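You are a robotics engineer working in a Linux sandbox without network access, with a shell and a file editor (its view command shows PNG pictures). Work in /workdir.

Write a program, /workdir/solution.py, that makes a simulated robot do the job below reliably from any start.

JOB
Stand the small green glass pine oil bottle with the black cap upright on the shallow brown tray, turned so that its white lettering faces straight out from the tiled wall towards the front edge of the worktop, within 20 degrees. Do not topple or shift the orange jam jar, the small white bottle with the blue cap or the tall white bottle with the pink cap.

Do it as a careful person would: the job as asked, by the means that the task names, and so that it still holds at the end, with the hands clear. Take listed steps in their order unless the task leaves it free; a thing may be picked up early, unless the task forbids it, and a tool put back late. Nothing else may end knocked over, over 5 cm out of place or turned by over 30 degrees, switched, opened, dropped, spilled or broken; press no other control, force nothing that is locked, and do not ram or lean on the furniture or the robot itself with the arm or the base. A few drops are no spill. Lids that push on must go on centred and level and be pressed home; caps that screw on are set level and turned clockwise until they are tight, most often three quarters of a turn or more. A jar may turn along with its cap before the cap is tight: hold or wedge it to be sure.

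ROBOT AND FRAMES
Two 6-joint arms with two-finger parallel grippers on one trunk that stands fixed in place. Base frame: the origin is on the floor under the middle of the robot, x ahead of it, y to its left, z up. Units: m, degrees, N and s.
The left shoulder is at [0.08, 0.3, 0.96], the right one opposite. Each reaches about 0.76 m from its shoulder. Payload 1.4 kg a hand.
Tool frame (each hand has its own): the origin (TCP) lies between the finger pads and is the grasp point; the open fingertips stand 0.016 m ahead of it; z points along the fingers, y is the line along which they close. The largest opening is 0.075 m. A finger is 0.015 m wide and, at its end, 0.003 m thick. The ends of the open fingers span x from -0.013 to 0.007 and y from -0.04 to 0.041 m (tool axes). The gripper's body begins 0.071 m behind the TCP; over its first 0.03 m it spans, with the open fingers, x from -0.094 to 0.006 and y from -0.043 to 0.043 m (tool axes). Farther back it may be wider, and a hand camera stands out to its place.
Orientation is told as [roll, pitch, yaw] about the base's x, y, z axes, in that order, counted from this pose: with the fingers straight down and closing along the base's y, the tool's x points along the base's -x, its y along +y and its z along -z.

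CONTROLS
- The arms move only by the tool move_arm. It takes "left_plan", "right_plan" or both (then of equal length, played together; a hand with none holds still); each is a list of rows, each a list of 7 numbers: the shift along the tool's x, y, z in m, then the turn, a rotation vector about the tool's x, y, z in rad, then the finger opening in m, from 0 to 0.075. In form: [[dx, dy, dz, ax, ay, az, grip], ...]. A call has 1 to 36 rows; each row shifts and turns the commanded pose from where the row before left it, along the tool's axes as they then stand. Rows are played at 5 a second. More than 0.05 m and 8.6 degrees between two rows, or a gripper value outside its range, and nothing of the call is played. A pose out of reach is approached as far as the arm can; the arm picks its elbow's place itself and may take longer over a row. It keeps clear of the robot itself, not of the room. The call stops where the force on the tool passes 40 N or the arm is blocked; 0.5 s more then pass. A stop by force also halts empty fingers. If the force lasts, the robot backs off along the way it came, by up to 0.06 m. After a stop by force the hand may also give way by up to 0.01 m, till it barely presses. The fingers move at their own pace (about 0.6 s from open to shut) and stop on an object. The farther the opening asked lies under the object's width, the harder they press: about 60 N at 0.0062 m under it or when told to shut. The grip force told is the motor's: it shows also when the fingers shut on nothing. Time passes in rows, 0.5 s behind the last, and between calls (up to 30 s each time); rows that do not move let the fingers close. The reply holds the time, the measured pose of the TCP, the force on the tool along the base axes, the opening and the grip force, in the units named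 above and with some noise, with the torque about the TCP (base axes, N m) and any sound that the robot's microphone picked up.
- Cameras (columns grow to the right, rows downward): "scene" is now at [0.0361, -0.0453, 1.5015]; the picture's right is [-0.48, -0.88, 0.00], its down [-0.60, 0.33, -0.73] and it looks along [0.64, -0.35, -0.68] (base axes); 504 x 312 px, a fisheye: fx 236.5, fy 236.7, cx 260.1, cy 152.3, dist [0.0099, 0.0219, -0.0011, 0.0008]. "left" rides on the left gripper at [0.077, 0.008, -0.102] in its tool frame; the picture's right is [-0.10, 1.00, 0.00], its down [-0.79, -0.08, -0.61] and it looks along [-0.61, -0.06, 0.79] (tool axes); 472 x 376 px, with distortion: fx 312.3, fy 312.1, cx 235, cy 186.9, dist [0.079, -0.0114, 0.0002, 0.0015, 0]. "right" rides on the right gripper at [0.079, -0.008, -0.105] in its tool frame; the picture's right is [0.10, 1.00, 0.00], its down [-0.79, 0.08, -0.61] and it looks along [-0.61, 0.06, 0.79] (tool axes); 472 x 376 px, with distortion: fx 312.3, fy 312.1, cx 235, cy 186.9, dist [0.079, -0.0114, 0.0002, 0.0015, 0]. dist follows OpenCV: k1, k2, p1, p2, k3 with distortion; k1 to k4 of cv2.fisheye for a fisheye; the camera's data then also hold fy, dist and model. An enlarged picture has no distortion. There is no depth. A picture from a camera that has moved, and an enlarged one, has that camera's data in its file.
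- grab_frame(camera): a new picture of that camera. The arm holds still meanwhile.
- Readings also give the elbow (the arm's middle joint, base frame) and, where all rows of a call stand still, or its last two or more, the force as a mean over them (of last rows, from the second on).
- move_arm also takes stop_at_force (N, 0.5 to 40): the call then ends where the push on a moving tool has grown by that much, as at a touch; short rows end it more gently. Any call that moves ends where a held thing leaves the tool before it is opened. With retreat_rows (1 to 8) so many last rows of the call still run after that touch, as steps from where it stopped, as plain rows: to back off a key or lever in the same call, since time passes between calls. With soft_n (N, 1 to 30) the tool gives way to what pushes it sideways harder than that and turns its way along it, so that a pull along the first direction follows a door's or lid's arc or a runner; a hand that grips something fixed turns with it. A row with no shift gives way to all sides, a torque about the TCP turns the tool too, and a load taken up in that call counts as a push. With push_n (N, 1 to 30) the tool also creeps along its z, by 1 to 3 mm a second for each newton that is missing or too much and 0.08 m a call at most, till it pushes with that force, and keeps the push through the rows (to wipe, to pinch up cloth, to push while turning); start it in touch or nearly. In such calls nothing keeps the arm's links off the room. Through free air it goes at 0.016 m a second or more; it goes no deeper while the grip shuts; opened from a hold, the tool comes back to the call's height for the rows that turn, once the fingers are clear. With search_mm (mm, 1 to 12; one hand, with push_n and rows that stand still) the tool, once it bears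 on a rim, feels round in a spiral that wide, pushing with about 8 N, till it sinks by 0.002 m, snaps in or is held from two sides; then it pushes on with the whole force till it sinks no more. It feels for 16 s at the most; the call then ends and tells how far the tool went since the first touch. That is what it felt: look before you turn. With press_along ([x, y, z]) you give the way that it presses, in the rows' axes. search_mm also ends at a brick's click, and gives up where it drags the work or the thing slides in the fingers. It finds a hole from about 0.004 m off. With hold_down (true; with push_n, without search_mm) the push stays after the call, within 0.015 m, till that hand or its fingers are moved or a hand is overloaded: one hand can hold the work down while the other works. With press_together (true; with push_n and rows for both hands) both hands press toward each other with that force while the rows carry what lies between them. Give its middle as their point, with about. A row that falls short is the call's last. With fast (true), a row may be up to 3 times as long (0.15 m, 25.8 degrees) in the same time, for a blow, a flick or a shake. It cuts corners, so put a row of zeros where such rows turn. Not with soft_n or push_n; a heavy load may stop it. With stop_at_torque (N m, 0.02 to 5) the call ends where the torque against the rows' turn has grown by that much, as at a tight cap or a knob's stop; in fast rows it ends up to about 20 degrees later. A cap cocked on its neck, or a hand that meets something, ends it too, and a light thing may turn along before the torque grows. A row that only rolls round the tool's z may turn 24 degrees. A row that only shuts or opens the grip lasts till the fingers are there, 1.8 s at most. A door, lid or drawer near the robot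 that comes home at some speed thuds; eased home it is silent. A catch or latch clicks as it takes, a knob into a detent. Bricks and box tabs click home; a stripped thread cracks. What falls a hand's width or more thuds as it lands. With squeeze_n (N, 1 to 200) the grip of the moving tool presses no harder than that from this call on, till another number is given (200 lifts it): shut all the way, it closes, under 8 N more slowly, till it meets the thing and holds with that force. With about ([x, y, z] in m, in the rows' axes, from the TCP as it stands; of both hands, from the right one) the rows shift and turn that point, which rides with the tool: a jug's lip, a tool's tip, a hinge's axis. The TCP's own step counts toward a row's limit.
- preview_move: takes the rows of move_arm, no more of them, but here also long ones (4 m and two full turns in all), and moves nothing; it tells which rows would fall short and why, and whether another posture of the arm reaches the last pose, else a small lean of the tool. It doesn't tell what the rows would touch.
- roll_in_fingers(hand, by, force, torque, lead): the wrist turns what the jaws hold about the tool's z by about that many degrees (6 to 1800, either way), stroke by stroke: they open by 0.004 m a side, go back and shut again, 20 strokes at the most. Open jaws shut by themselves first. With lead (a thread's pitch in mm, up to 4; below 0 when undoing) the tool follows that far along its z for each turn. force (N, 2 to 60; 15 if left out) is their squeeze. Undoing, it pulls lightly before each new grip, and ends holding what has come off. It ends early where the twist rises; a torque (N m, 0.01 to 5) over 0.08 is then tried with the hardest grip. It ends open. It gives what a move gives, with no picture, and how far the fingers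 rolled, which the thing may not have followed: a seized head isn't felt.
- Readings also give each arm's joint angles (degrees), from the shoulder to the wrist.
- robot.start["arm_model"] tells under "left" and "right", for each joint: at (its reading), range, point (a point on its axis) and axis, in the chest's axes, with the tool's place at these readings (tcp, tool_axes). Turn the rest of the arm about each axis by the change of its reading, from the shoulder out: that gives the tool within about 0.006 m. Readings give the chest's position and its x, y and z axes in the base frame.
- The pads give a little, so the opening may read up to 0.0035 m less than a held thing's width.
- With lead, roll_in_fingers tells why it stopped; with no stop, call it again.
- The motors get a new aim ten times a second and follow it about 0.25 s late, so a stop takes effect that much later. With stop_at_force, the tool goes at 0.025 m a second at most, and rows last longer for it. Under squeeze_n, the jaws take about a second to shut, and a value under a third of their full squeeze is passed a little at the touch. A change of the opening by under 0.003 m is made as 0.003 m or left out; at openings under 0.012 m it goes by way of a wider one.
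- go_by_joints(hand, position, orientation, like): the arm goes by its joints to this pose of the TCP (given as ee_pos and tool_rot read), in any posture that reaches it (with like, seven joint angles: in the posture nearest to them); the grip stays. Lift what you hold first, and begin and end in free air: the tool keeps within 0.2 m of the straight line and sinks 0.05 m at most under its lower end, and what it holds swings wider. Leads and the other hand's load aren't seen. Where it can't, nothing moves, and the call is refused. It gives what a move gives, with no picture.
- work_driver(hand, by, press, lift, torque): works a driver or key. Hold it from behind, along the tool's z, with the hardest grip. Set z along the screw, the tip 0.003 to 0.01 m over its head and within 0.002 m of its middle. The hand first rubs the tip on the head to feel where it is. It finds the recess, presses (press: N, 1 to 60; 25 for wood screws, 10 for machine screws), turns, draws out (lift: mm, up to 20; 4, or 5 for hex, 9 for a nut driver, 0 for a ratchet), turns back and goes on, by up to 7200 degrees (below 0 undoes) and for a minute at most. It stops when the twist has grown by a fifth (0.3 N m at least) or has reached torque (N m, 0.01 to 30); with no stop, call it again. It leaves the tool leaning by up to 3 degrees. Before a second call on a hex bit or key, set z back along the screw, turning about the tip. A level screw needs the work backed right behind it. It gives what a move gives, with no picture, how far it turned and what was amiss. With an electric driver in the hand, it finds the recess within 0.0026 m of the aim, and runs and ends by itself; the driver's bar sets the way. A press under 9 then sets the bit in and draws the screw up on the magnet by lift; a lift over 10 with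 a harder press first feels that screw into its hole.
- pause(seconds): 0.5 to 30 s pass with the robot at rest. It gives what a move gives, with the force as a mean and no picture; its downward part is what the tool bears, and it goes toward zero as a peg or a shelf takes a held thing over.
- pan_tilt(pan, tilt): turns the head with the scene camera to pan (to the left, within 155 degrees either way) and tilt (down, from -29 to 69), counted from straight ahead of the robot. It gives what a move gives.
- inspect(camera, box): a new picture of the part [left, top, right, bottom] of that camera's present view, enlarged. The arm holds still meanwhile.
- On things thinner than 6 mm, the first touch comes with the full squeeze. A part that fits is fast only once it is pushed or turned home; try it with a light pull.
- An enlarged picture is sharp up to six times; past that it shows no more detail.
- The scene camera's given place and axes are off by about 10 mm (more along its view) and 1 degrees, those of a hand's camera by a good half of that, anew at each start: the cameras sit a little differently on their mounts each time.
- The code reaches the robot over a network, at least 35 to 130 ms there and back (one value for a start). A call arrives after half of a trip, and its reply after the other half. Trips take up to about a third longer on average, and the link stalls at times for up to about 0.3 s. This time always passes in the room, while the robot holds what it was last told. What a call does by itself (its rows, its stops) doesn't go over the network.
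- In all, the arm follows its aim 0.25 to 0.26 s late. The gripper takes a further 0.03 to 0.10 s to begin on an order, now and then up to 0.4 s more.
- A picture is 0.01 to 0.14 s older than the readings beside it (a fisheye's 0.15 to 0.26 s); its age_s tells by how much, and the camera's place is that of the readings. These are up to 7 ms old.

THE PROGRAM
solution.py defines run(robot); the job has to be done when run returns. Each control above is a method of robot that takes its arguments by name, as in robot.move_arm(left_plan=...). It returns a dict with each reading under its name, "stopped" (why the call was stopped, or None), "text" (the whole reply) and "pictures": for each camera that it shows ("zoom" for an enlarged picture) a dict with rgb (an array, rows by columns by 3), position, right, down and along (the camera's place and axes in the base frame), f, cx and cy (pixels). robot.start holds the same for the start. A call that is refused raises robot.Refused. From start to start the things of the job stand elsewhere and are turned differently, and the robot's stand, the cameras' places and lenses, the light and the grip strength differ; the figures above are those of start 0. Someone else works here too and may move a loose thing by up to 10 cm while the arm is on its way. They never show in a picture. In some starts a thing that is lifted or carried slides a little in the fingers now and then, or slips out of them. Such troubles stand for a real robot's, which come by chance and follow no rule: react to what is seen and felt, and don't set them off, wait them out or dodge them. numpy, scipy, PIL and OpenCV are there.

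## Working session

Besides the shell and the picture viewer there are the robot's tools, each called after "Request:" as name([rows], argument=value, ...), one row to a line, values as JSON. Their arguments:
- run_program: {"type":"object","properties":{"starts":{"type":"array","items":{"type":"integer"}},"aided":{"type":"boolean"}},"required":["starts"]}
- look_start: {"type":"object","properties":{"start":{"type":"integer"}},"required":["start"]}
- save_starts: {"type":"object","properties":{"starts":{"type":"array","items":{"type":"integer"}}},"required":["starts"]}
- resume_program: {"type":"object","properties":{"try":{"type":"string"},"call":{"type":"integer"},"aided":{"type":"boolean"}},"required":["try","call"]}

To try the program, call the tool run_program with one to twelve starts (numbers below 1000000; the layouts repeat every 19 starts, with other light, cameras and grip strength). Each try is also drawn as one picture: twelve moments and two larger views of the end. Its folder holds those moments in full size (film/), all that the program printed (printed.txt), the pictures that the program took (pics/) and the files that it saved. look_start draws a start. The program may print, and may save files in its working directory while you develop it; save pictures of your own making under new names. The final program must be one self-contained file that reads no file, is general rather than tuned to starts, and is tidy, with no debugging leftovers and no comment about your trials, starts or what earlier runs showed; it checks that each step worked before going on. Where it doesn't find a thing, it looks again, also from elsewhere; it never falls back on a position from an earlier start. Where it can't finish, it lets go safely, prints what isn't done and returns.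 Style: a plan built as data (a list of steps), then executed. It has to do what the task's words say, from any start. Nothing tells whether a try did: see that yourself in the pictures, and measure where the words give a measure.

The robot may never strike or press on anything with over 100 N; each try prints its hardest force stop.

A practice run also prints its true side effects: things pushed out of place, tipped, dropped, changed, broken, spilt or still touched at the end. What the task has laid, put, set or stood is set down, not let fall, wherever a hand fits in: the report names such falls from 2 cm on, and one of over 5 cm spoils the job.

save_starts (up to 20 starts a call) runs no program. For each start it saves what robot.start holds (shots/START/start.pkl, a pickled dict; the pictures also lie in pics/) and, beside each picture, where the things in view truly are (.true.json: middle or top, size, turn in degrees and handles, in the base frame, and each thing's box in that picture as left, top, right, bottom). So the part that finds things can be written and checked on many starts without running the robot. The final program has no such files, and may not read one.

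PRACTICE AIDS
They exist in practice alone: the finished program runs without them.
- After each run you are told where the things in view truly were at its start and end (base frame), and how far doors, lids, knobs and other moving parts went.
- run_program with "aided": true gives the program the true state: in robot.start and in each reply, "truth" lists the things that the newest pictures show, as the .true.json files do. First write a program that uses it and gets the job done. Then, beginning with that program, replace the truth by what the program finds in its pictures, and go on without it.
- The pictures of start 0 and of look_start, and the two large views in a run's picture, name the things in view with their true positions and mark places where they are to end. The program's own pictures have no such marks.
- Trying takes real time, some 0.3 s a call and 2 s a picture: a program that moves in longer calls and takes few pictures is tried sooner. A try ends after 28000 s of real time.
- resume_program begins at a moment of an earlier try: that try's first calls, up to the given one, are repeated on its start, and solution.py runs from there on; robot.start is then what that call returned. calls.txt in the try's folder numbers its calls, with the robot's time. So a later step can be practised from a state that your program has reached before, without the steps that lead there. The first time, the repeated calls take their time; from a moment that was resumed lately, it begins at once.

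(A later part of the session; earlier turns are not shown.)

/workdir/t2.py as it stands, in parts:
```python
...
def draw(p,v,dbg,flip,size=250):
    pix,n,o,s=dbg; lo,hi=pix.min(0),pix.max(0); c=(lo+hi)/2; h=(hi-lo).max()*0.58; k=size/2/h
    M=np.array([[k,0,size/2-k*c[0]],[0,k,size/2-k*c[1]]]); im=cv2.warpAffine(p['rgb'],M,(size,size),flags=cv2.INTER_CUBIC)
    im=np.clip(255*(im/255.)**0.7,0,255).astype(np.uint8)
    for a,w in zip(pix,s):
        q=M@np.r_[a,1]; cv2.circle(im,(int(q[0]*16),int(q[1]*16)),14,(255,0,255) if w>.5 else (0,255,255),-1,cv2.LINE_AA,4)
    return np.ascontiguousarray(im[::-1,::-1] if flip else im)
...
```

View /workdir/my/z.png

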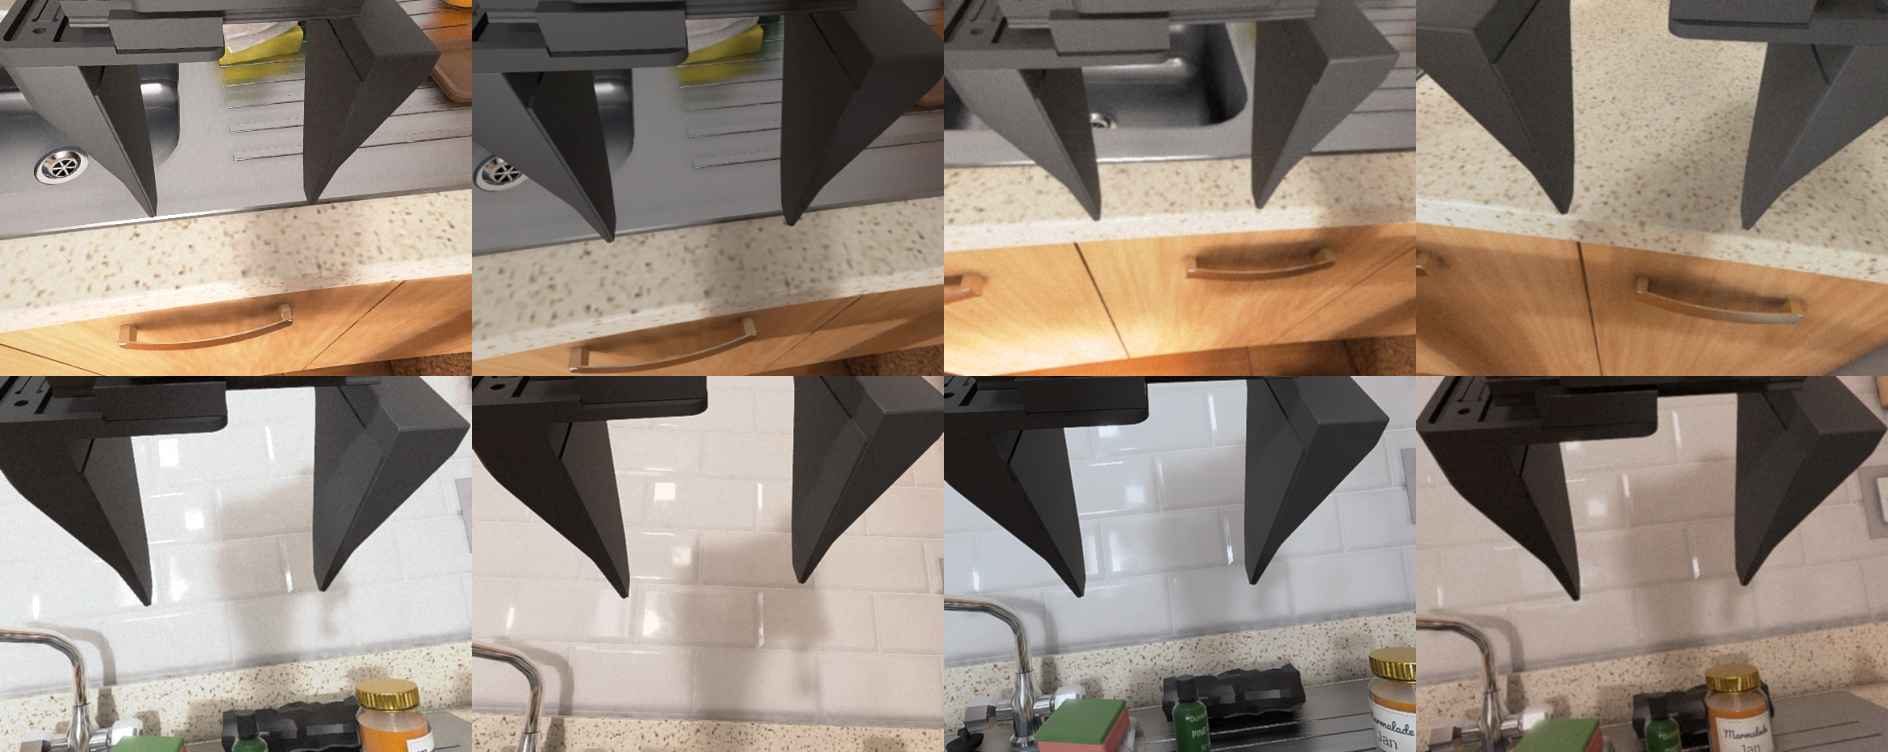

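```bash
cd /workdir && python - <<'E'
import pickle,numpy as np,cv2,json
def get(d,tag):
    r=dict(pickle.load(open(f'runs/008_start{d}/pics.pkl','rb')))[tag]; p=r['pictures']['zoom']; im=p['rgb']
    if p['down'][2]>0: im=im[::-1,::-1]
    return cv2.resize(im,(int(im.shape[1]*480/im.shape[0]),480),interpolation=cv2.INTER_CUBIC)
a=np.hstack([get(14,'tray'),get(14,'high'),get(5,'high')]); b=np.hstack([get(17,'tray2'),get(14,'c2'),get(5,'c3')])
cv2.imwrite('my/z.png',np.vstack([a,b])[:,:,::-1])
E
```

```text
(no output)
```

View /workdir/my/z.png

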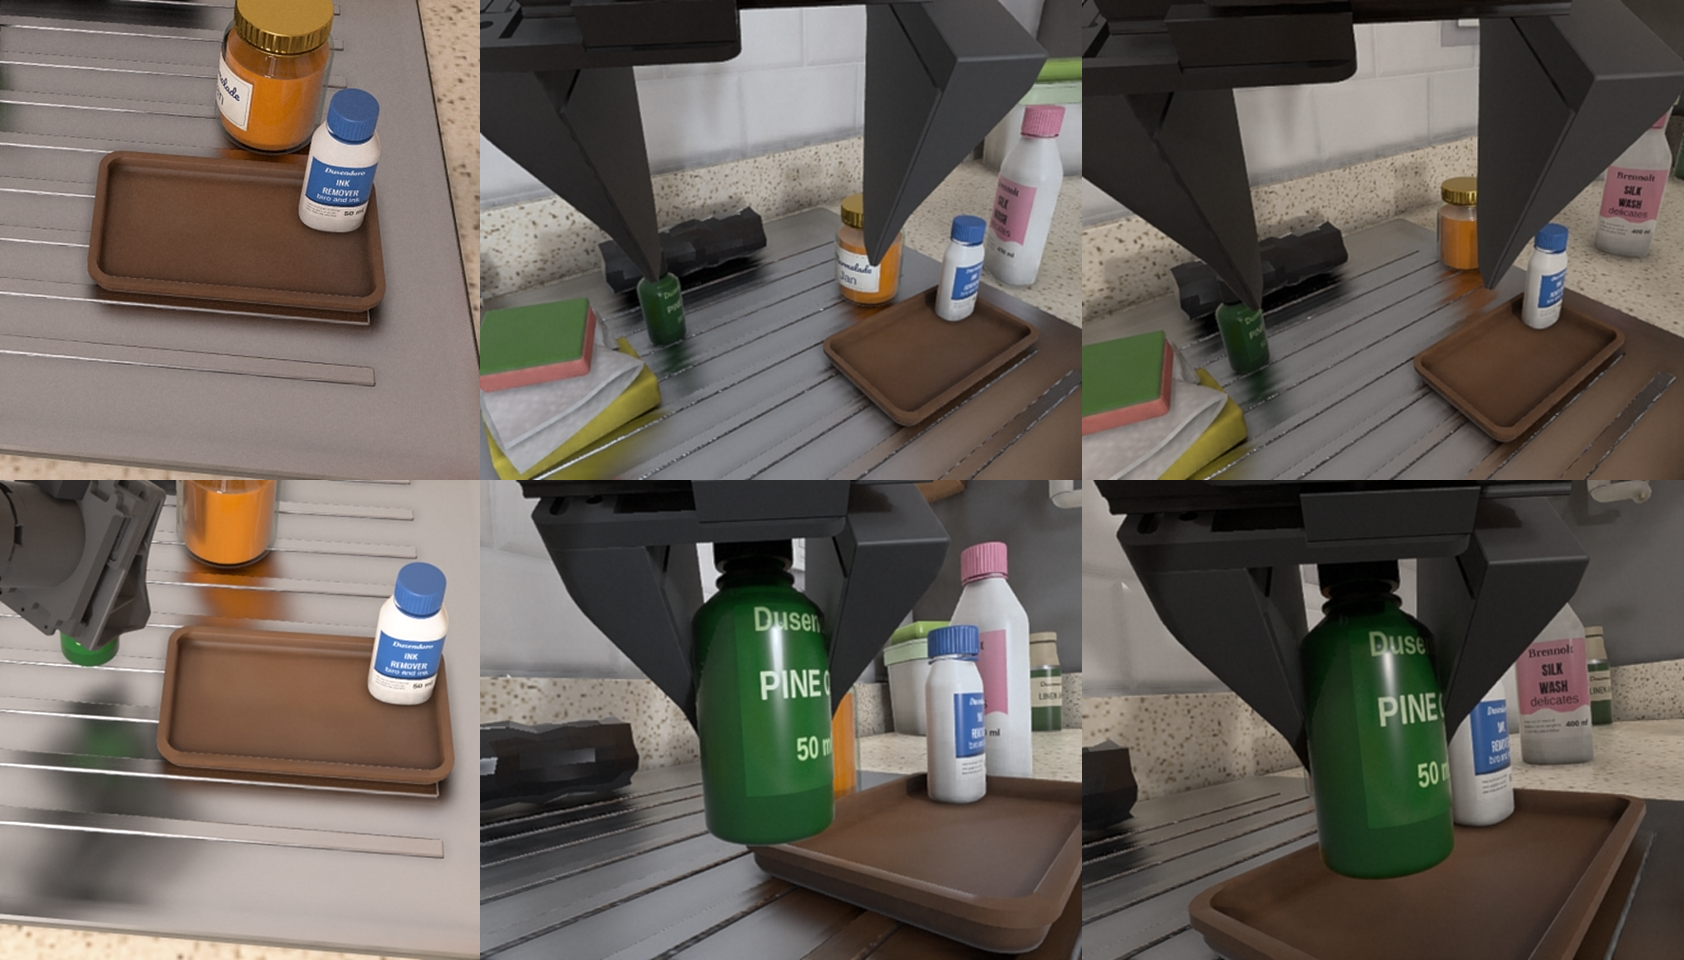

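```bash
cd /workdir && cat > vis.py <<'E'
import cv2
import numpy as np
from scipy.spatial.transform import Rotation

UP = np.array([0.0, 0.0, 1.0])

def unit(v):
    return v / np.linalg.norm(v, axis=-1, keepdims=True)

def spin(vector):
    return Rotation.from_rotvec(vector).as_matrix()

def ramp(x, low, high):
    return np.clip((x - low) / (high - low), 0, 1)

def grid(*axes):
    return np.stack(np.meshgrid(*axes, indexing="ij"), -1).reshape(-1, len(axes))

def rings(*profile, core=(0, 0)):
    """Points on a solid given by (height, radius) pairs round a rectangle with these half sides."""
    a = (np.arange(48) + 0.5) * np.pi / 24
    ring = np.c_[np.cos(a), np.sin(a)]
    return np.vstack([np.c_[r * ring + np.sign(ring) * core, np.full(48, h)] for h, r in profile])

class View:
    def __init__(self, picture):
        self.eye = np.array(picture["position"], float)
        self.axes = unit(np.array([picture[k] for k in ("right", "down", "along")], float))
        self.f, self.centre = picture["f"], np.array([picture["cx"], picture["cy"]])
        rgb = cv2.GaussianBlur(picture["rgb"].astype(np.float32), (0, 0), 0.8)
        pixels = rgb[::4, ::4].reshape(-1, 3)
        top = pixels.max(1)
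        grey = pixels[(top > 70) & (top < 250) & (pixels.min(1) > 0.68 * top)]
        cast = np.median(grey / grey.mean(1, keepdims=True), 0) if len(grey) > 100 else 1
        self.rgb = rgb / np.float32(cast)

    def project(self, points):
        local = (points - self.eye) @ self.axes.T
        return self.centre + self.f * local[..., :2] / np.maximum(local[..., 2:], 1e-3)

    def ray(self, pixels):
        flat = (np.asarray(pixels) - self.centre) / self.f
        return np.concatenate([flat, np.ones_like(flat[..., :1])], -1) @ self.axes

    def on_level(self, pixels, z):
        ray = self.ray(pixels)
        return self.eye + ray * (z - self.eye[2]) / ray[..., 2:]

    def sample(self, pixels, image=None):
        pixels = pixels.astype(np.float32)
        return cv2.remap(self.rgb if image is None else image, pixels[..., 0], pixels[..., 1], cv2.INTER_LINEAR, borderMode=cv2.BORDER_REPLICATE)

    def shows(self, pixels):
        return ((pixels > 2) & (pixels < np.array(self.rgb.shape[1::-1]) - 3)).all(-1)

def greenness(rgb):
    r, g, b = np.moveaxis(rgb, -1, 0)
    return ramp(np.minimum(g - 0.75 * r - 0.25 * b, g - b) / (g + 10), 0.04, 0.2)

def darkness(rgb):
    return ramp(rgb.max(-1), 140, 70)

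def brownness(rgb):
    r, g, b = np.moveaxis(rgb, -1, 0) + 3
    return ramp((r - b) / r, 0.12, 0.3) * ramp((r - g) / r, 0.08, 0.18) * ramp((r - b) / r, 0.8, 0.68)

BODY = rings((0.0, 0.0165), (0.002, 0.0185), (0.059, 0.0185), (0.062, 0.0172), (0.0695, 0.009))
NECK = rings((0.069, 0.0105), (0.075, 0.0105))
CAP = rings((0.0745, 0.0104), (0.0915, 0.0104), (0.093, 0.0089))
BOTTLE = ((BODY, greenness, 90), (NECK, darkness, 0), (CAP, darkness, 36))
TRAY = ((rings((0.0, 0.006), (0.010, 0.012), (0.014, 0.012), core=(0.073, 0.038)), brownness, 160),)

def outline(view, parts, place, turn):
    """For each part: evenly spread points on its convex outline that no other part covers, and their normals in the picture."""
    solids = [place + points @ turn.T for points, _, _ in parts]
    shadows = [view.project(points).astype(np.float32) for points in solids]
    hulls = [cv2.convexHull(pixels, returnPoints=False).ravel() for pixels in shadows]
    for k, (_, colour, count) in enumerate(parts):
        if count:
            hull = np.r_[hulls[k], hulls[k][0]]
            sides = np.diff(shadows[k][hull], axis=0)
            run = np.r_[0, np.cumsum(np.linalg.norm(sides, axis=1))]
            at = (np.arange(count) + 0.5) * run[-1] / count
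            rim = np.c_[tuple(np.interp(at, run, c) for c in solids[k][hull].T)]
            normals = unit(sides[np.searchsorted(run, at) - 1, ::-1] * [1, -1])
            others = [shadows[j][hulls[j]] for j in range(len(parts)) if j != k]
            free = [all(cv2.pointPolygonTest(other, tuple(pixel), False) < 0 for other in others) for pixel in view.project(rim) + 2 * normals]
            yield rim[free], normals[free], colour

def find_edges(view, pixels, normals, colour, reach):
    """Offset along each normal to the best edge with the colour on its inside, and that edge's strength."""
    steps = np.arange(-reach, reach + 1)
    along = np.arange(-reach - 7, reach + 8)[:, None] * normals[:, None]
    rgb = sum(view.sample(pixels[:, None] + along + k * normals[:, None, ::-1] * [1, -1]) for k in (-1.5, 0, 1.5)) / 3
    def shifted(values, by):
        return values[:, 7 + by:7 + by + len(steps)]
    tint = colour(rgb)
    inside, outside = (np.mean([shifted(tint, by) for by in span], 0) for span in (range(-7, -1), range(2, 8)))
    less, slope, more = (np.linalg.norm(shifted(rgb, by + 1) - shifted(rgb, by - 1), axis=2) for by in (-1, 0, 1))
    contrast = slope / (slope + 6 + 0.15 * shifted(rgb, 0).mean(2))
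    score = (slope >= np.maximum(less, more)) * contrast * inside * (1 - 0.6 * outside)
    best = np.arange(len(pixels)), (score * np.exp(-(steps / reach) ** 2)).argmax(1)
    fine = np.clip(0.5 * (more - less)[best] / np.maximum((2 * slope - less - more)[best], 1e-3), -0.5, 0.5)
    return steps[best[1]] + fine, np.minimum(score[best] / 0.4, 1) * view.shows(pixels)

def fit_outline(view, parts, place, turn, slack, reaches=(12, 9, 9, 6, 6, 4, 4, 3, 3), dbg=None):
    """Refine a pose so that the parts' outlines lie on edges. Gives it with the share of outline that does, and its certainty."""
    start, moved, stiff = np.array(place, float), np.zeros(6), 1 / np.square(slack)
    for reach in reaches:
        found = [(rim, normals, *find_edges(view, view.project(rim), normals, colour, reach))
                 for rim, normals, colour in outline(view, parts, place, turn) if len(rim)]
        rim, normals, offset, strength = (np.concatenate(x) for x in zip(*found))
        pixels = view.project(rim)
        pull = np.c_[tuple(((view.project(rim + 1e-5 * e) - pixels) * normals).sum(1) * 1e5 for e in np.eye(3))]
        jacobian, step = np.c_[pull, np.cross(rim - place, pull)], np.zeros(6)
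        for spread in np.array([1, 0.7, 0.5, 0.4, 0.4]) * reach:
            weight = strength / (1 + ((offset - jacobian @ step) / spread) ** 2) ** 2 / (0.6 * reach) ** 2
            certainty = jacobian.T * weight @ jacobian
            step = np.linalg.solve(certainty + np.diag(stiff), jacobian.T * weight @ offset - stiff * moved)
        moved += step
        place, turn = start + moved[:3], spin(step[3:]) @ turn
    if dbg is not None: dbg.append((pixels,normals,offset,strength))
    return place, turn, np.mean(strength * (abs(offset - jacobian @ step) < 1.5)), certainty

def guess_bottle(view, axes, distances, stride=4):
    """Best coarse match of a green body with a dark cap: its score, foot and axis."""
    green = greenness(view.rgb)
    deep = green * ramp(view.rgb[..., 1] - view.rgb[..., 0] * 1.15, -10, 10)
    maps = cv2.GaussianBlur(np.dstack([green, deep, darkness(view.rgb) * (1 - green)]), (0, 0), 1.5)
    spots = np.argwhere(cv2.blur(deep, (9, 9))[::stride, ::stride] > 0.5)[:, ::-1] * float(stride)
    spots = spots[::len(spots) // 1500 + 1]
    heights = (-0.026, -0.013, 0.0, 0.013, 0.026)
    probes = ((grid(heights, (-0.015, -0.006, 0.006, 0.015)), 1, 1.0), (grid(heights, (-0.022, 0.022)), 0, -0.8),
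              (grid((0.032,), (-0.011, 0.011)), 0, 0.2), (grid((0.048, 0.056), (-0.006, 0.006)), 2, 0.4))
    best = (0.0, None, None)
    rays = unit(view.ray(spots))
    for axis in axes if len(spots) else ():
        side = unit(np.cross(rays, axis))
        for distance in distances:
            middles, score = view.eye + distance * rays, 0
            for marks, layer, weight in probes:
                pixels = view.project(middles[:, None] + marks[:, :1] * axis + marks[:, 1:] * side[:, None])
                score = score + weight / 1.6 * (view.sample(pixels, maps)[..., layer] * view.shows(pixels)).mean(1)
            if score.max() > best[0]:
                best = (score.max(), middles[score.argmax()] - 0.03 * axis, axis)
    return best
E
cat > t3.py <<'E'
import pickle,numpy as np,cv2,time,sys
from vis import *
from t2 import draw
def truth(r,n='pine oil bottle'): return np.array(([t for t in r['truth'] if t['name']==n]+[dict(centre=(.5,0,.93))])[0]['centre'])
if __name__=='__main__':
  rows=[]
  for d in [1,5,11,14,17,18]:
    t=[]
    for tag,r in pickle.load(open(f'runs/008_start{d}/pics.pkl','rb')):
        if tag not in('bottle','far','mid','near','at','shut','c0'): continue
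        c,p=list(r['pictures'].items())[0]; t0=time.time(); v=View(p); hand=p['down'][2]>0
        sl=(.05,.05,.05,.1,.1,.001) if hand else (.1,.1,.1,.01,.01,.001)
        D=np.linalg.norm(truth(r)-v.eye); gs,g,ax=guess_bottle(v,[UP],D*np.geomspace(.7,1.4,13))
        if g is None: t.append(np.zeros((250,250,3),np.uint8)); continue
        dbg=[]; pl,R,q,H=fit_outline(v,BOTTLE,g,np.eye(3),sl,dbg=dbg)
        print(d,tag,np.degrees(R[:2,2]).round(1),round(q,2),'init',((g-pl)*1000).round(),round(gs,2),'err',((pl+0.045*R[:,2]-truth(r))*1000).round(),round(time.time()-t0,2))
        t.append(draw(p,v,dbg[0],hand))
    rows.append(np.hstack(t))
  cv2.imwrite('my/z.png',np.vstack(rows)[:,:,::-1])
E
python t3.py
```

```text
1 bottle [0.1 0.3] 0.6 init [ 73.  18. -68.] 0.98 err [-27.  12.  -1.] 0.09
1 far [1.5 2.2] 0.84 init [32.  4. -2.] 0.89 err [ 3. -7. -5.] 0.04
1 mid [-1.6  1.8] 0.81 init [18.  3.  1.] 0.84 err [ 4.  1. -2.] 0.05
1 near [-3.7  1.6] 0.69 init [10.  1. -3.] 0.67 err [ 5.  3. -0.] 0.05
1 at [-2.7  1.1] 0.57 init [-1.  2. -4.] 0.8 err [5. 5. 0.] 0.08
1 shut [ 0.  -1.5] 0.24 init [-0. -2. -1.] 0.74 err [-12.   7. -14.] 0.08
1 c0 [1.  2.4] 0.26 init [-35.   5.   4.] 0.44 err [ 36.  -5. -12.] 0.04
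5 bottle [ 0.1 -0. ] 0.62 init [100.  22. -93.] 0.97 err [ 0. -3. -3.] 0.08
5 far [-0.4  4.6] 0.83 init [23.  6.  0.] 0.88 err [-7.  4. 18.] 0.03
5 mid [-3.8  3.6] 0.86 init [13.  4. -3.] 0.85 err [-5.  4. 15.] 0.04
5 near [-2.8  2.1] 0.64 init [15.  0. -3.] 0.75 err [ 2.  4. 11.] 0.04
5 at [-5.8  2.3] 0.54 init [ 5.  1. -3.] 0.86 err [-4.  2. 10.] 0.07
5 shut [-6.7  1.9] 0.4 init [-9.  1.  3.] 0.81 err [-5.  1. -7.] 0.07
5 c0 [-2.8  2.9] 0.68 init [-8.  3.  1.] 0.95 err [-3. -2. 10.] 0.07
11 bottle [-0.   0.1] 0.6 init [ 58.  11. -51.] 0.97 err [  3. -15.  -9.] 0.09
11 far [ 2.2 -7.2] 0.79 init [18. -3. -5.] 0.75 err [  7.   9. -46.] 0.03
11 mid [ 1.  -6.1] 0.78 init [39. -3.  5.] 0.59 err [ 19.   0. -37.] 0.03
11 near [ 0.9 -5. ] 0.52 init [ 5. -4.  7.] 0.54 err [ 51.   1. -34.] 0.04
11 at [-0.8 -6. ] 0.37 init [11. -3.  6.] 0.72 err [ 18.   8. -40.] 0.09
11 shut [1.1 0.2] 0.62 init [-14.   0.  -7.] 0.76 err [ 45.  -6. -16.] 0.07
11 c0 [-4.5 -0.1] 0.72 init [ 2. -4. -4.] 0.92 err [ 20.  -1. -29.] 0.06
14 bottle [ 0.1 -0. ] 0.68 init [ 72.  15. -66.] 0.97 err [-8. -5. 12.] 0.08
14 far [1.1 2.7] 0.88 init [19.  2. -3.] 0.86 err [-0. -8. 28.] 0.03
14 mid [-3.6  2. ] 0.87 init [ 7.  4. -0.] 0.9 err [ 3. -1. 24.] 0.04
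14 near [-5.8  1.4] 0.83 init [13.  3. -0.] 0.86 err [ 2.  2. 22.] 0.05
14 at [-7.2  0.6] 0.76 init [3. 1. 1.] 0.89 err [ 6.  3. 20.] 0.07
14 shut [-6.5  0.3] 0.66 init [-5.  2. -3.] 0.82 err [ 6.  3. 19.] 0.07
14 c0 [-3.1  2.2] 0.67 init [-3.  2.  3.] 0.97 err [ 5. -3. 20.] 0.07
17 bottle [-0.1  0.5] 0.66 init [ 59.  12. -50.] 0.97 err [16. -2.  8.] 0.08
17 far [ 1. -1.] 0.86 init [28.  1. -2.] 0.91 err [ 9. -7.  6.] 0.03
17 mid [-2.4 -1.4] 0.82 init [13.  0. -1.] 0.9 err [ 9. -2.  5.] 0.04
17 near [-1.9 -1.9] 0.74 init [17. -1. -6.] 0.81 err [11. -1.  4.] 0.05
17 at [-0.4 -2. ] 0.6 init [ 4. -0. -2.] 0.87 err [ 8. -0. -0.] 0.07
17 shut [-2.5 -1.9] 0.4 init [-2. -1. -0.] 0.79 err [ 8. -1. -7.] 0.07
17 c0 [-3.4  0.2] 0.48 init [-2.  0.  1.] 0.84 err [ 10. -11.  -5.] 0.06
18 bottle [-0.1  0.3] 0.63 init [ 92.  20. -87.] 0.94 err [ -3.  -2. -21.] 0.08
18 far [1.2 3. ] 0.82 init [27.  5. -1.] 0.88 err [11. -6. 11.] 0.03
18 mid [-2.7  1.5] 0.67 init [22.  4. -3.] 0.83 err [14. -4. 10.] 0.04
18 near [1.3 2.2] 0.56 init [12.  1.  3.] 0.8 err [26. -2.  3.] 0.05
18 at [-3.2 -0.3] 0.45 init [ 4. -1.  0.] 0.86 err [19. -5. 12.] 0.08
18 shut [1.4 3.7] 0.38 init [-3.  3.  0.] 0.72 err [ 11.  -6. -16.] 0.06
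18 c0 [-0.1  2.1] 0.51 init [ 6. -3. -3.] 0.83 err [ 10. -13.   8.] 0.06
```

View /workdir/my/z.png

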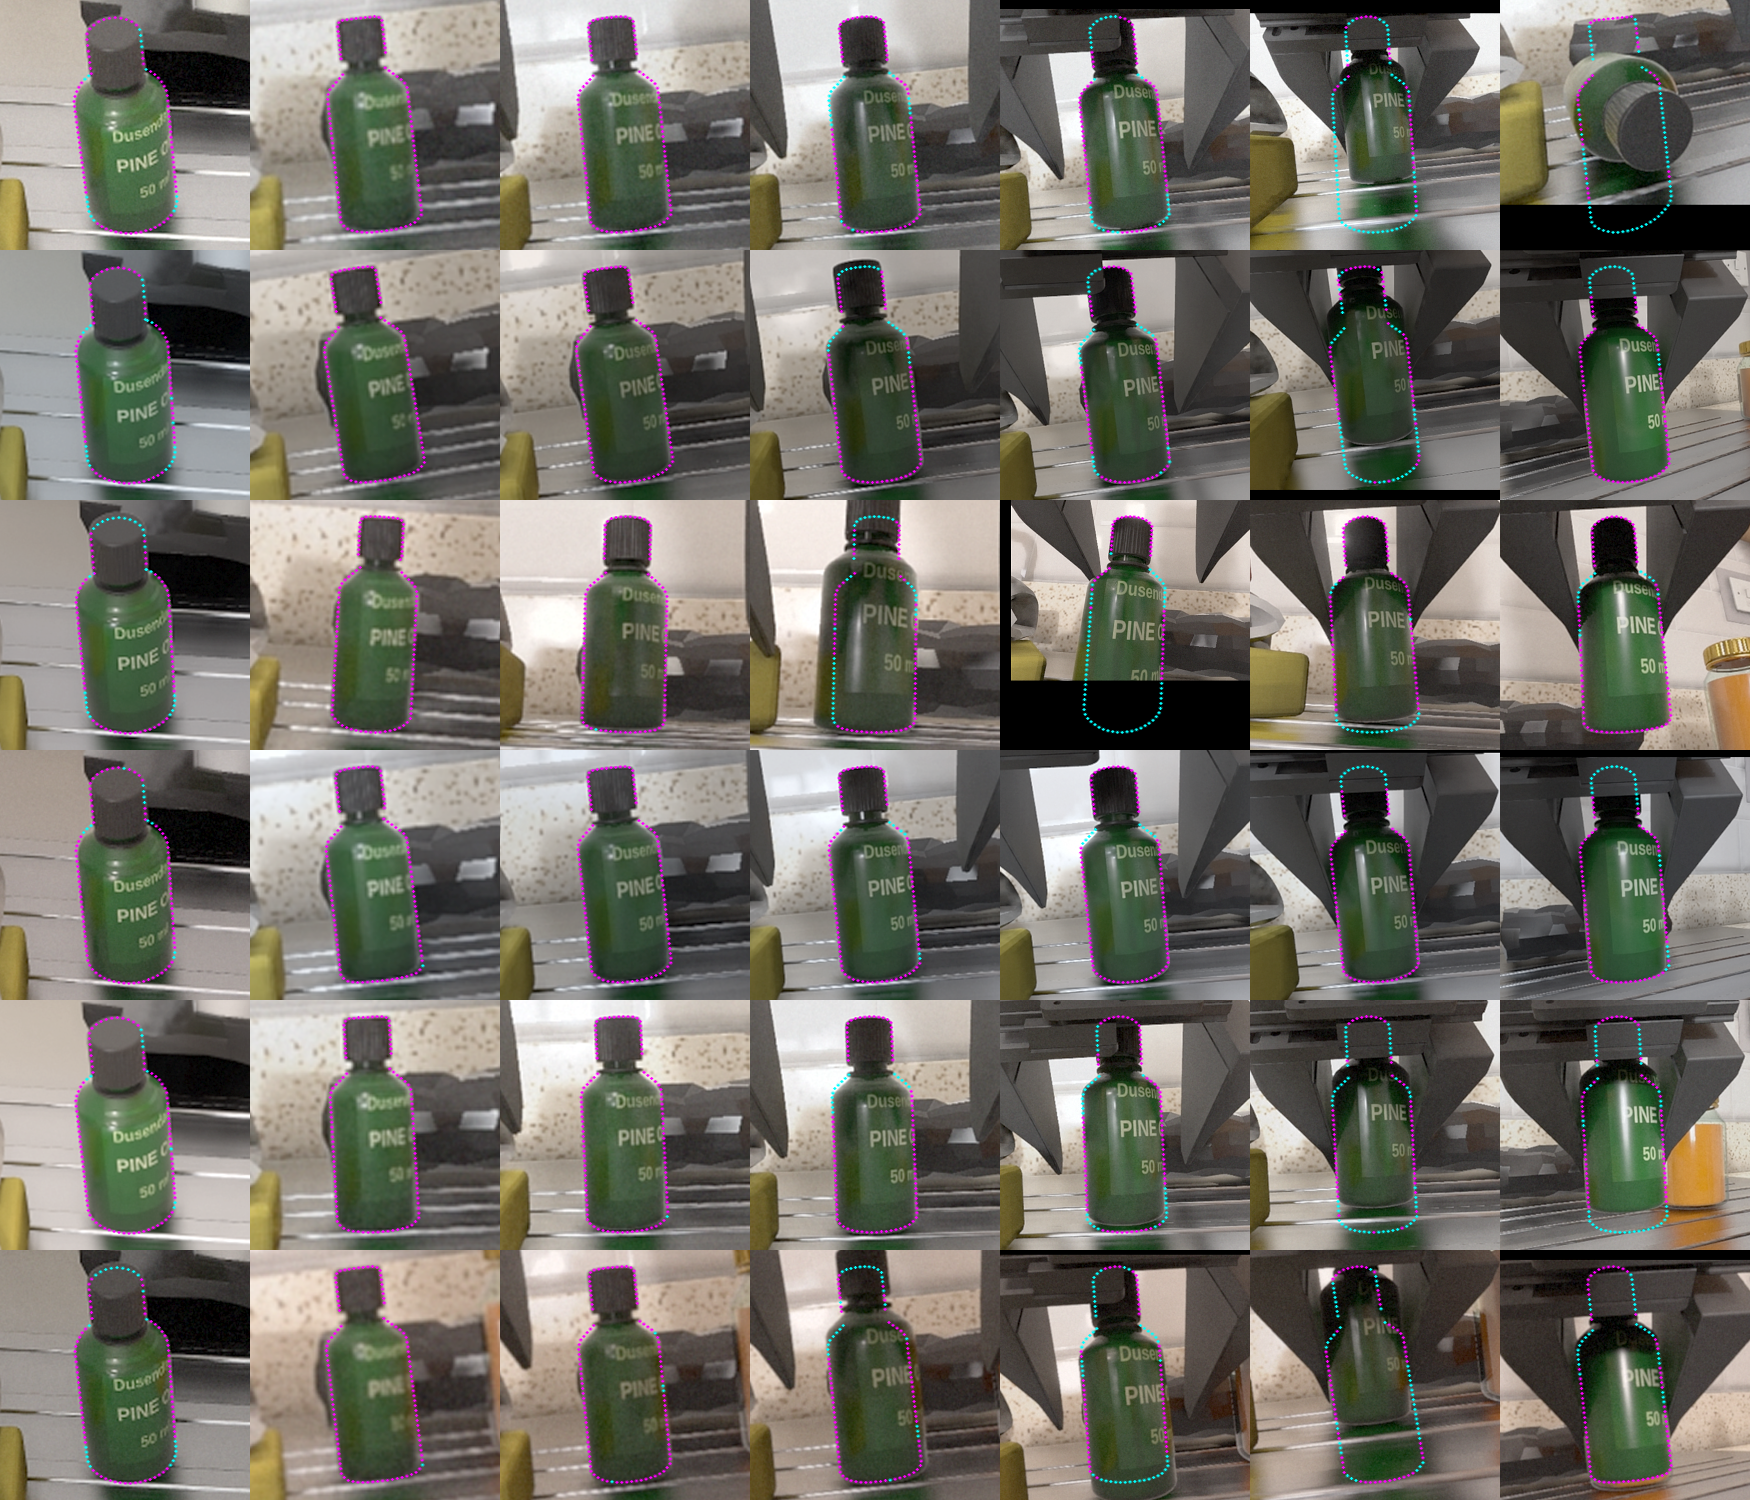

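```bash
cd /workdir && python - <<'E'
s=open('vis.py').read()
a=s.index('def find_edges'); b=s.index('def guess_bottle')
s=s[:a]+'''def edge_table(view, pixels, normals, colour, reach):
    """For each whole step along each normal: how well an edge with the colour on its inside fits there, and its exact offset."""
    steps = np.arange(-reach, reach + 1)
    along = np.arange(-reach - 7, reach + 8)[:, None] * normals[:, None]
    rgb = sum(view.sample(pixels[:, None] + along + k * normals[:, None, ::-1] * [1, -1]) for k in (-1.5, 0, 1.5)) / 3
    def shifted(values, by):
        return values[:, 7 + by:7 + by + len(steps)]
    tint = colour(rgb)
    inside, outside = (np.mean([shifted(tint, by) for by in span], 0) for span in (range(-7, -1), range(2, 8)))
    less, slope, more = (np.linalg.norm(shifted(rgb, by + 1) - shifted(rgb, by - 1), axis=2) for by in (-1, 0, 1))
    contrast = slope / (slope + 6 + 0.15 * shifted(rgb, 0).mean(2))
    score = (slope >= np.maximum(less, more)) * contrast * inside * (1 - 0.6 * outside)
    fine = np.clip(0.5 * (more - less) / np.maximum(2 * slope - less - more, 1e-3), -0.5, 0.5)
    return np.minimum(score / 0.5, 1) * view.shows(pixels)[:, None], steps + fine

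TRIALS = np.vstack([np.zeros(6), np.random.default_rng(0).standard_normal((12000, 6))])

def fit_outline(view, parts, place, turn, slack, reaches=(32, 24, 16, 10, 6, 4, 4), dbg=None):
    """Refine a pose so that the parts' outlines lie on edges. Gives it with the share of outline that does, and its certainty."""
    start, moved, stiff = np.array(place, float), np.zeros(6), 1 / np.square(slack)
    for reach in reaches:
        found = [(rim, normals, *edge_table(view, view.project(rim), normals, colour, reach))
                 for rim, normals, colour in outline(view, parts, place, turn) if len(rim)]
        rim, normals, score, offsets = (np.concatenate(x) for x in zip(*found))
        pixels, each, blur = view.project(rim), np.arange(len(rim)), max(reach / 8, 1.2)
        pull = np.c_[tuple(((view.project(rim + 1e-5 * e) - pixels) * normals).sum(1) * 1e5 for e in np.eye(3))]
        jacobian = np.c_[pull, np.cross(rim - place, pull)]
        steps = np.arange(-reach, reach + 1)
        votes = (score[:, None] * np.exp(-0.5 * ((steps[:, None] - steps) / blur) ** 2)).max(2)
        spread = np.linalg.inv(jacobian.T @ jacobian / len(rim) / (0.25 * reach) ** 2 + np.diag(stiff))
        trials = TRIALS @ np.linalg.cholesky(spread).T
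        hits = np.clip(np.rint(trials @ jacobian.T), -reach, reach).astype(int) + reach
        step = trials[(votes[each, hits].sum(1) - 0.5 * (trials + moved) ** 2 @ stiff).argmax()]
        for _ in range(4):
            nearness = score * np.exp(-0.5 * ((offsets - (jacobian @ step)[:, None]) / blur) ** 2)
            weight, offset = nearness.max(1), offsets[each, nearness.argmax(1)]
            certainty = jacobian.T * weight @ jacobian / (2 * blur) ** 2
            step = np.linalg.solve(certainty + np.diag(stiff), jacobian.T * weight @ offset / (2 * blur) ** 2 - stiff * moved)
        moved += step
        place, turn = start + moved[:3], spin(step[3:]) @ turn
    if dbg is not None: dbg.append((pixels,normals,offset,weight))
    return place, turn, weight.mean(), certainty

'''+s[b:]
s=s.replace('''def brownness''','''def glassiness(rgb):
    return np.maximum(greenness(rgb), 0.7 * darkness(rgb))

def brownness''').replace("(BODY, greenness, 90)","(BODY, glassiness, 90)")
open('vis.py','w').write(s)
E
python t3.py
```

```text
1 bottle [-0.1  0.3] 0.63 init [ 62.  15. -57.] 0.98 err [-16.  15. -11.] 0.15
1 far [2.3 2.2] 0.76 init [33.  4. -2.] 0.89 err [ 4. -7. -5.] 0.1
1 mid [-1.2  1.8] 0.75 init [19.  3.  2.] 0.84 err [ 4.  1. -2.] 0.1
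1 near [-2.8  1.6] 0.71 init [11.  1. -3.] 0.67 err [ 5.  3. -0.] 0.1
1 at [-4.5  0.9] 0.64 init [-3.  1. -4.] 0.8 err [6. 5. 0.] 0.13
1 shut [1.3 1.9] 0.39 init [-16.   3.  -0.] 0.74 err [  5.   5. -15.] 0.13
1 c0 [1.3 1.7] 0.25 init [-23.   3.   5.] 0.44 err [ 25.  -3. -12.] 0.1
5 bottle [ 0.1 -0.1] 0.63 init [ 89.  19. -82.] 0.97 err [ 12.  -0. -14.] 0.14
5 far [0.1 4.7] 0.75 init [24.  6.  0.] 0.88 err [-7.  4. 18.] 0.1
5 mid [-4.3  3.7] 0.69 init [14.  4. -3.] 0.85 err [-6.  4. 15.] 0.11
5 near [-5.9  3.2] 0.65 init [20.  1. -4.] 0.75 err [-6.  3. 12.] 0.12
5 at [-4.5  2.9] 0.59 init [ 7.  2. -2.] 0.86 err [-5.  2.  9.] 0.15
5 shut [-4.9  2.2] 0.4 init [-7.  2.  3.] 0.81 err [-6.  1. -7.] 0.15
5 c0 [-2.2  3.3] 0.56 init [-8.  3.  1.] 0.95 err [-3. -1. 10.] 0.14
11 bottle [-0.1  0.2] 0.64 init [ 58.  11. -51.] 0.97 err [  4. -15.  -9.] 0.16
11 far [ 3.2 -7. ] 0.77 init [20. -3. -6.] 0.75 err [  6.   8. -46.] 0.11
11 mid [ 1.2 -6. ] 0.74 init [39. -3.  5.] 0.59 err [ 19.   0. -38.] 0.1
11 near [-0.9 -6.6] 0.71 init [41. -6.  4.] 0.54 err [ 14.   2. -32.] 0.11
11 at [ 3.4 -8.4] 0.49 init [22. -6.  8.] 0.72 err [ 11.   9. -42.] 0.15
11 shut [ 0.7 -0. ] 0.65 init [-16.  -0.  -8.] 0.76 err [ 47.  -6. -16.] 0.14
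11 c0 [-5.2  0.4] 0.66 init [ 1. -4. -4.] 0.92 err [ 20.  -1. -30.] 0.14
14 bottle [-0.  -0.1] 0.63 init [ 62.  13. -56.] 0.97 err [ 2. -2.  2.] 0.15
14 far [0.9 2.7] 0.8 init [18.  2. -3.] 0.86 err [ 0. -8. 28.] 0.09
14 mid [-3.   2.1] 0.78 init [ 8.  4. -0.] 0.9 err [ 3. -1. 24.] 0.11
14 near [-5.6  1.4] 0.74 init [14.  3. -0.] 0.86 err [ 2.  2. 22.] 0.12
14 at [-9.8  0.7] 0.7 init [2. 1. 2.] 0.89 err [ 5.  3. 19.] 0.14
14 shut [-6.8  0.4] 0.54 init [-5.  2. -3.] 0.82 err [ 5.  3. 19.] 0.15
14 c0 [-2.7  2.1] 0.53 init [-3.  2.  3.] 0.97 err [ 5. -3. 20.] 0.14
17 bottle [-0.1  0.5] 0.62 init [ 58.  12. -49.] 0.97 err [16. -2.  7.] 0.16
17 far [ 1.3 -1.1] 0.76 init [28.  0. -2.] 0.91 err [10. -7.  6.] 0.11
17 mid [-1.7 -1.3] 0.75 init [13.  1. -1.] 0.9 err [ 9. -2.  4.] 0.11
17 near [-3.9 -1.7] 0.71 init [17. -0. -5.] 0.81 err [ 8. -1.  3.] 0.13
17 at [-2.  -1.8] 0.63 init [ 3. -0. -2.] 0.87 err [ 8. -0.  0.] 0.14
17 shut [ 4.8 -1.2] 0.42 init [ 0. -1. -4.] 0.79 err [11. -1. -3.] 0.14
17 c0 [-2.3 -0.2] 0.48 init [-1.  0. -7.] 0.84 err [ 11. -11.   3.] 0.13
18 bottle [-0.1  0.2] 0.63 init [ 95.  21. -90.] 0.94 err [ -6.  -2. -19.] 0.16
18 far [1.9 3.1] 0.71 init [28.  5. -1.] 0.88 err [10. -6. 11.] 0.1
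18 mid [-1.5  2.4] 0.66 init [28.  5. -2.] 0.83 err [ 8. -4.  9.] 0.12
18 near [-4.1  2. ] 0.64 init [27.  3. -1.] 0.8 err [ 8. -5.  7.] 0.13
18 at [-5.9  1.4] 0.61 init [10.  1.  7.] 0.86 err [11. -5.  5.] 0.16
18 shut [3.  2.9] 0.31 init [0. 2. 1.] 0.72 err [  9.  -5. -16.] 0.13
18 c0 [0.6 0.7] 0.49 init [10. -6. -3.] 0.83 err [  7. -11.   8.] 0.13
```

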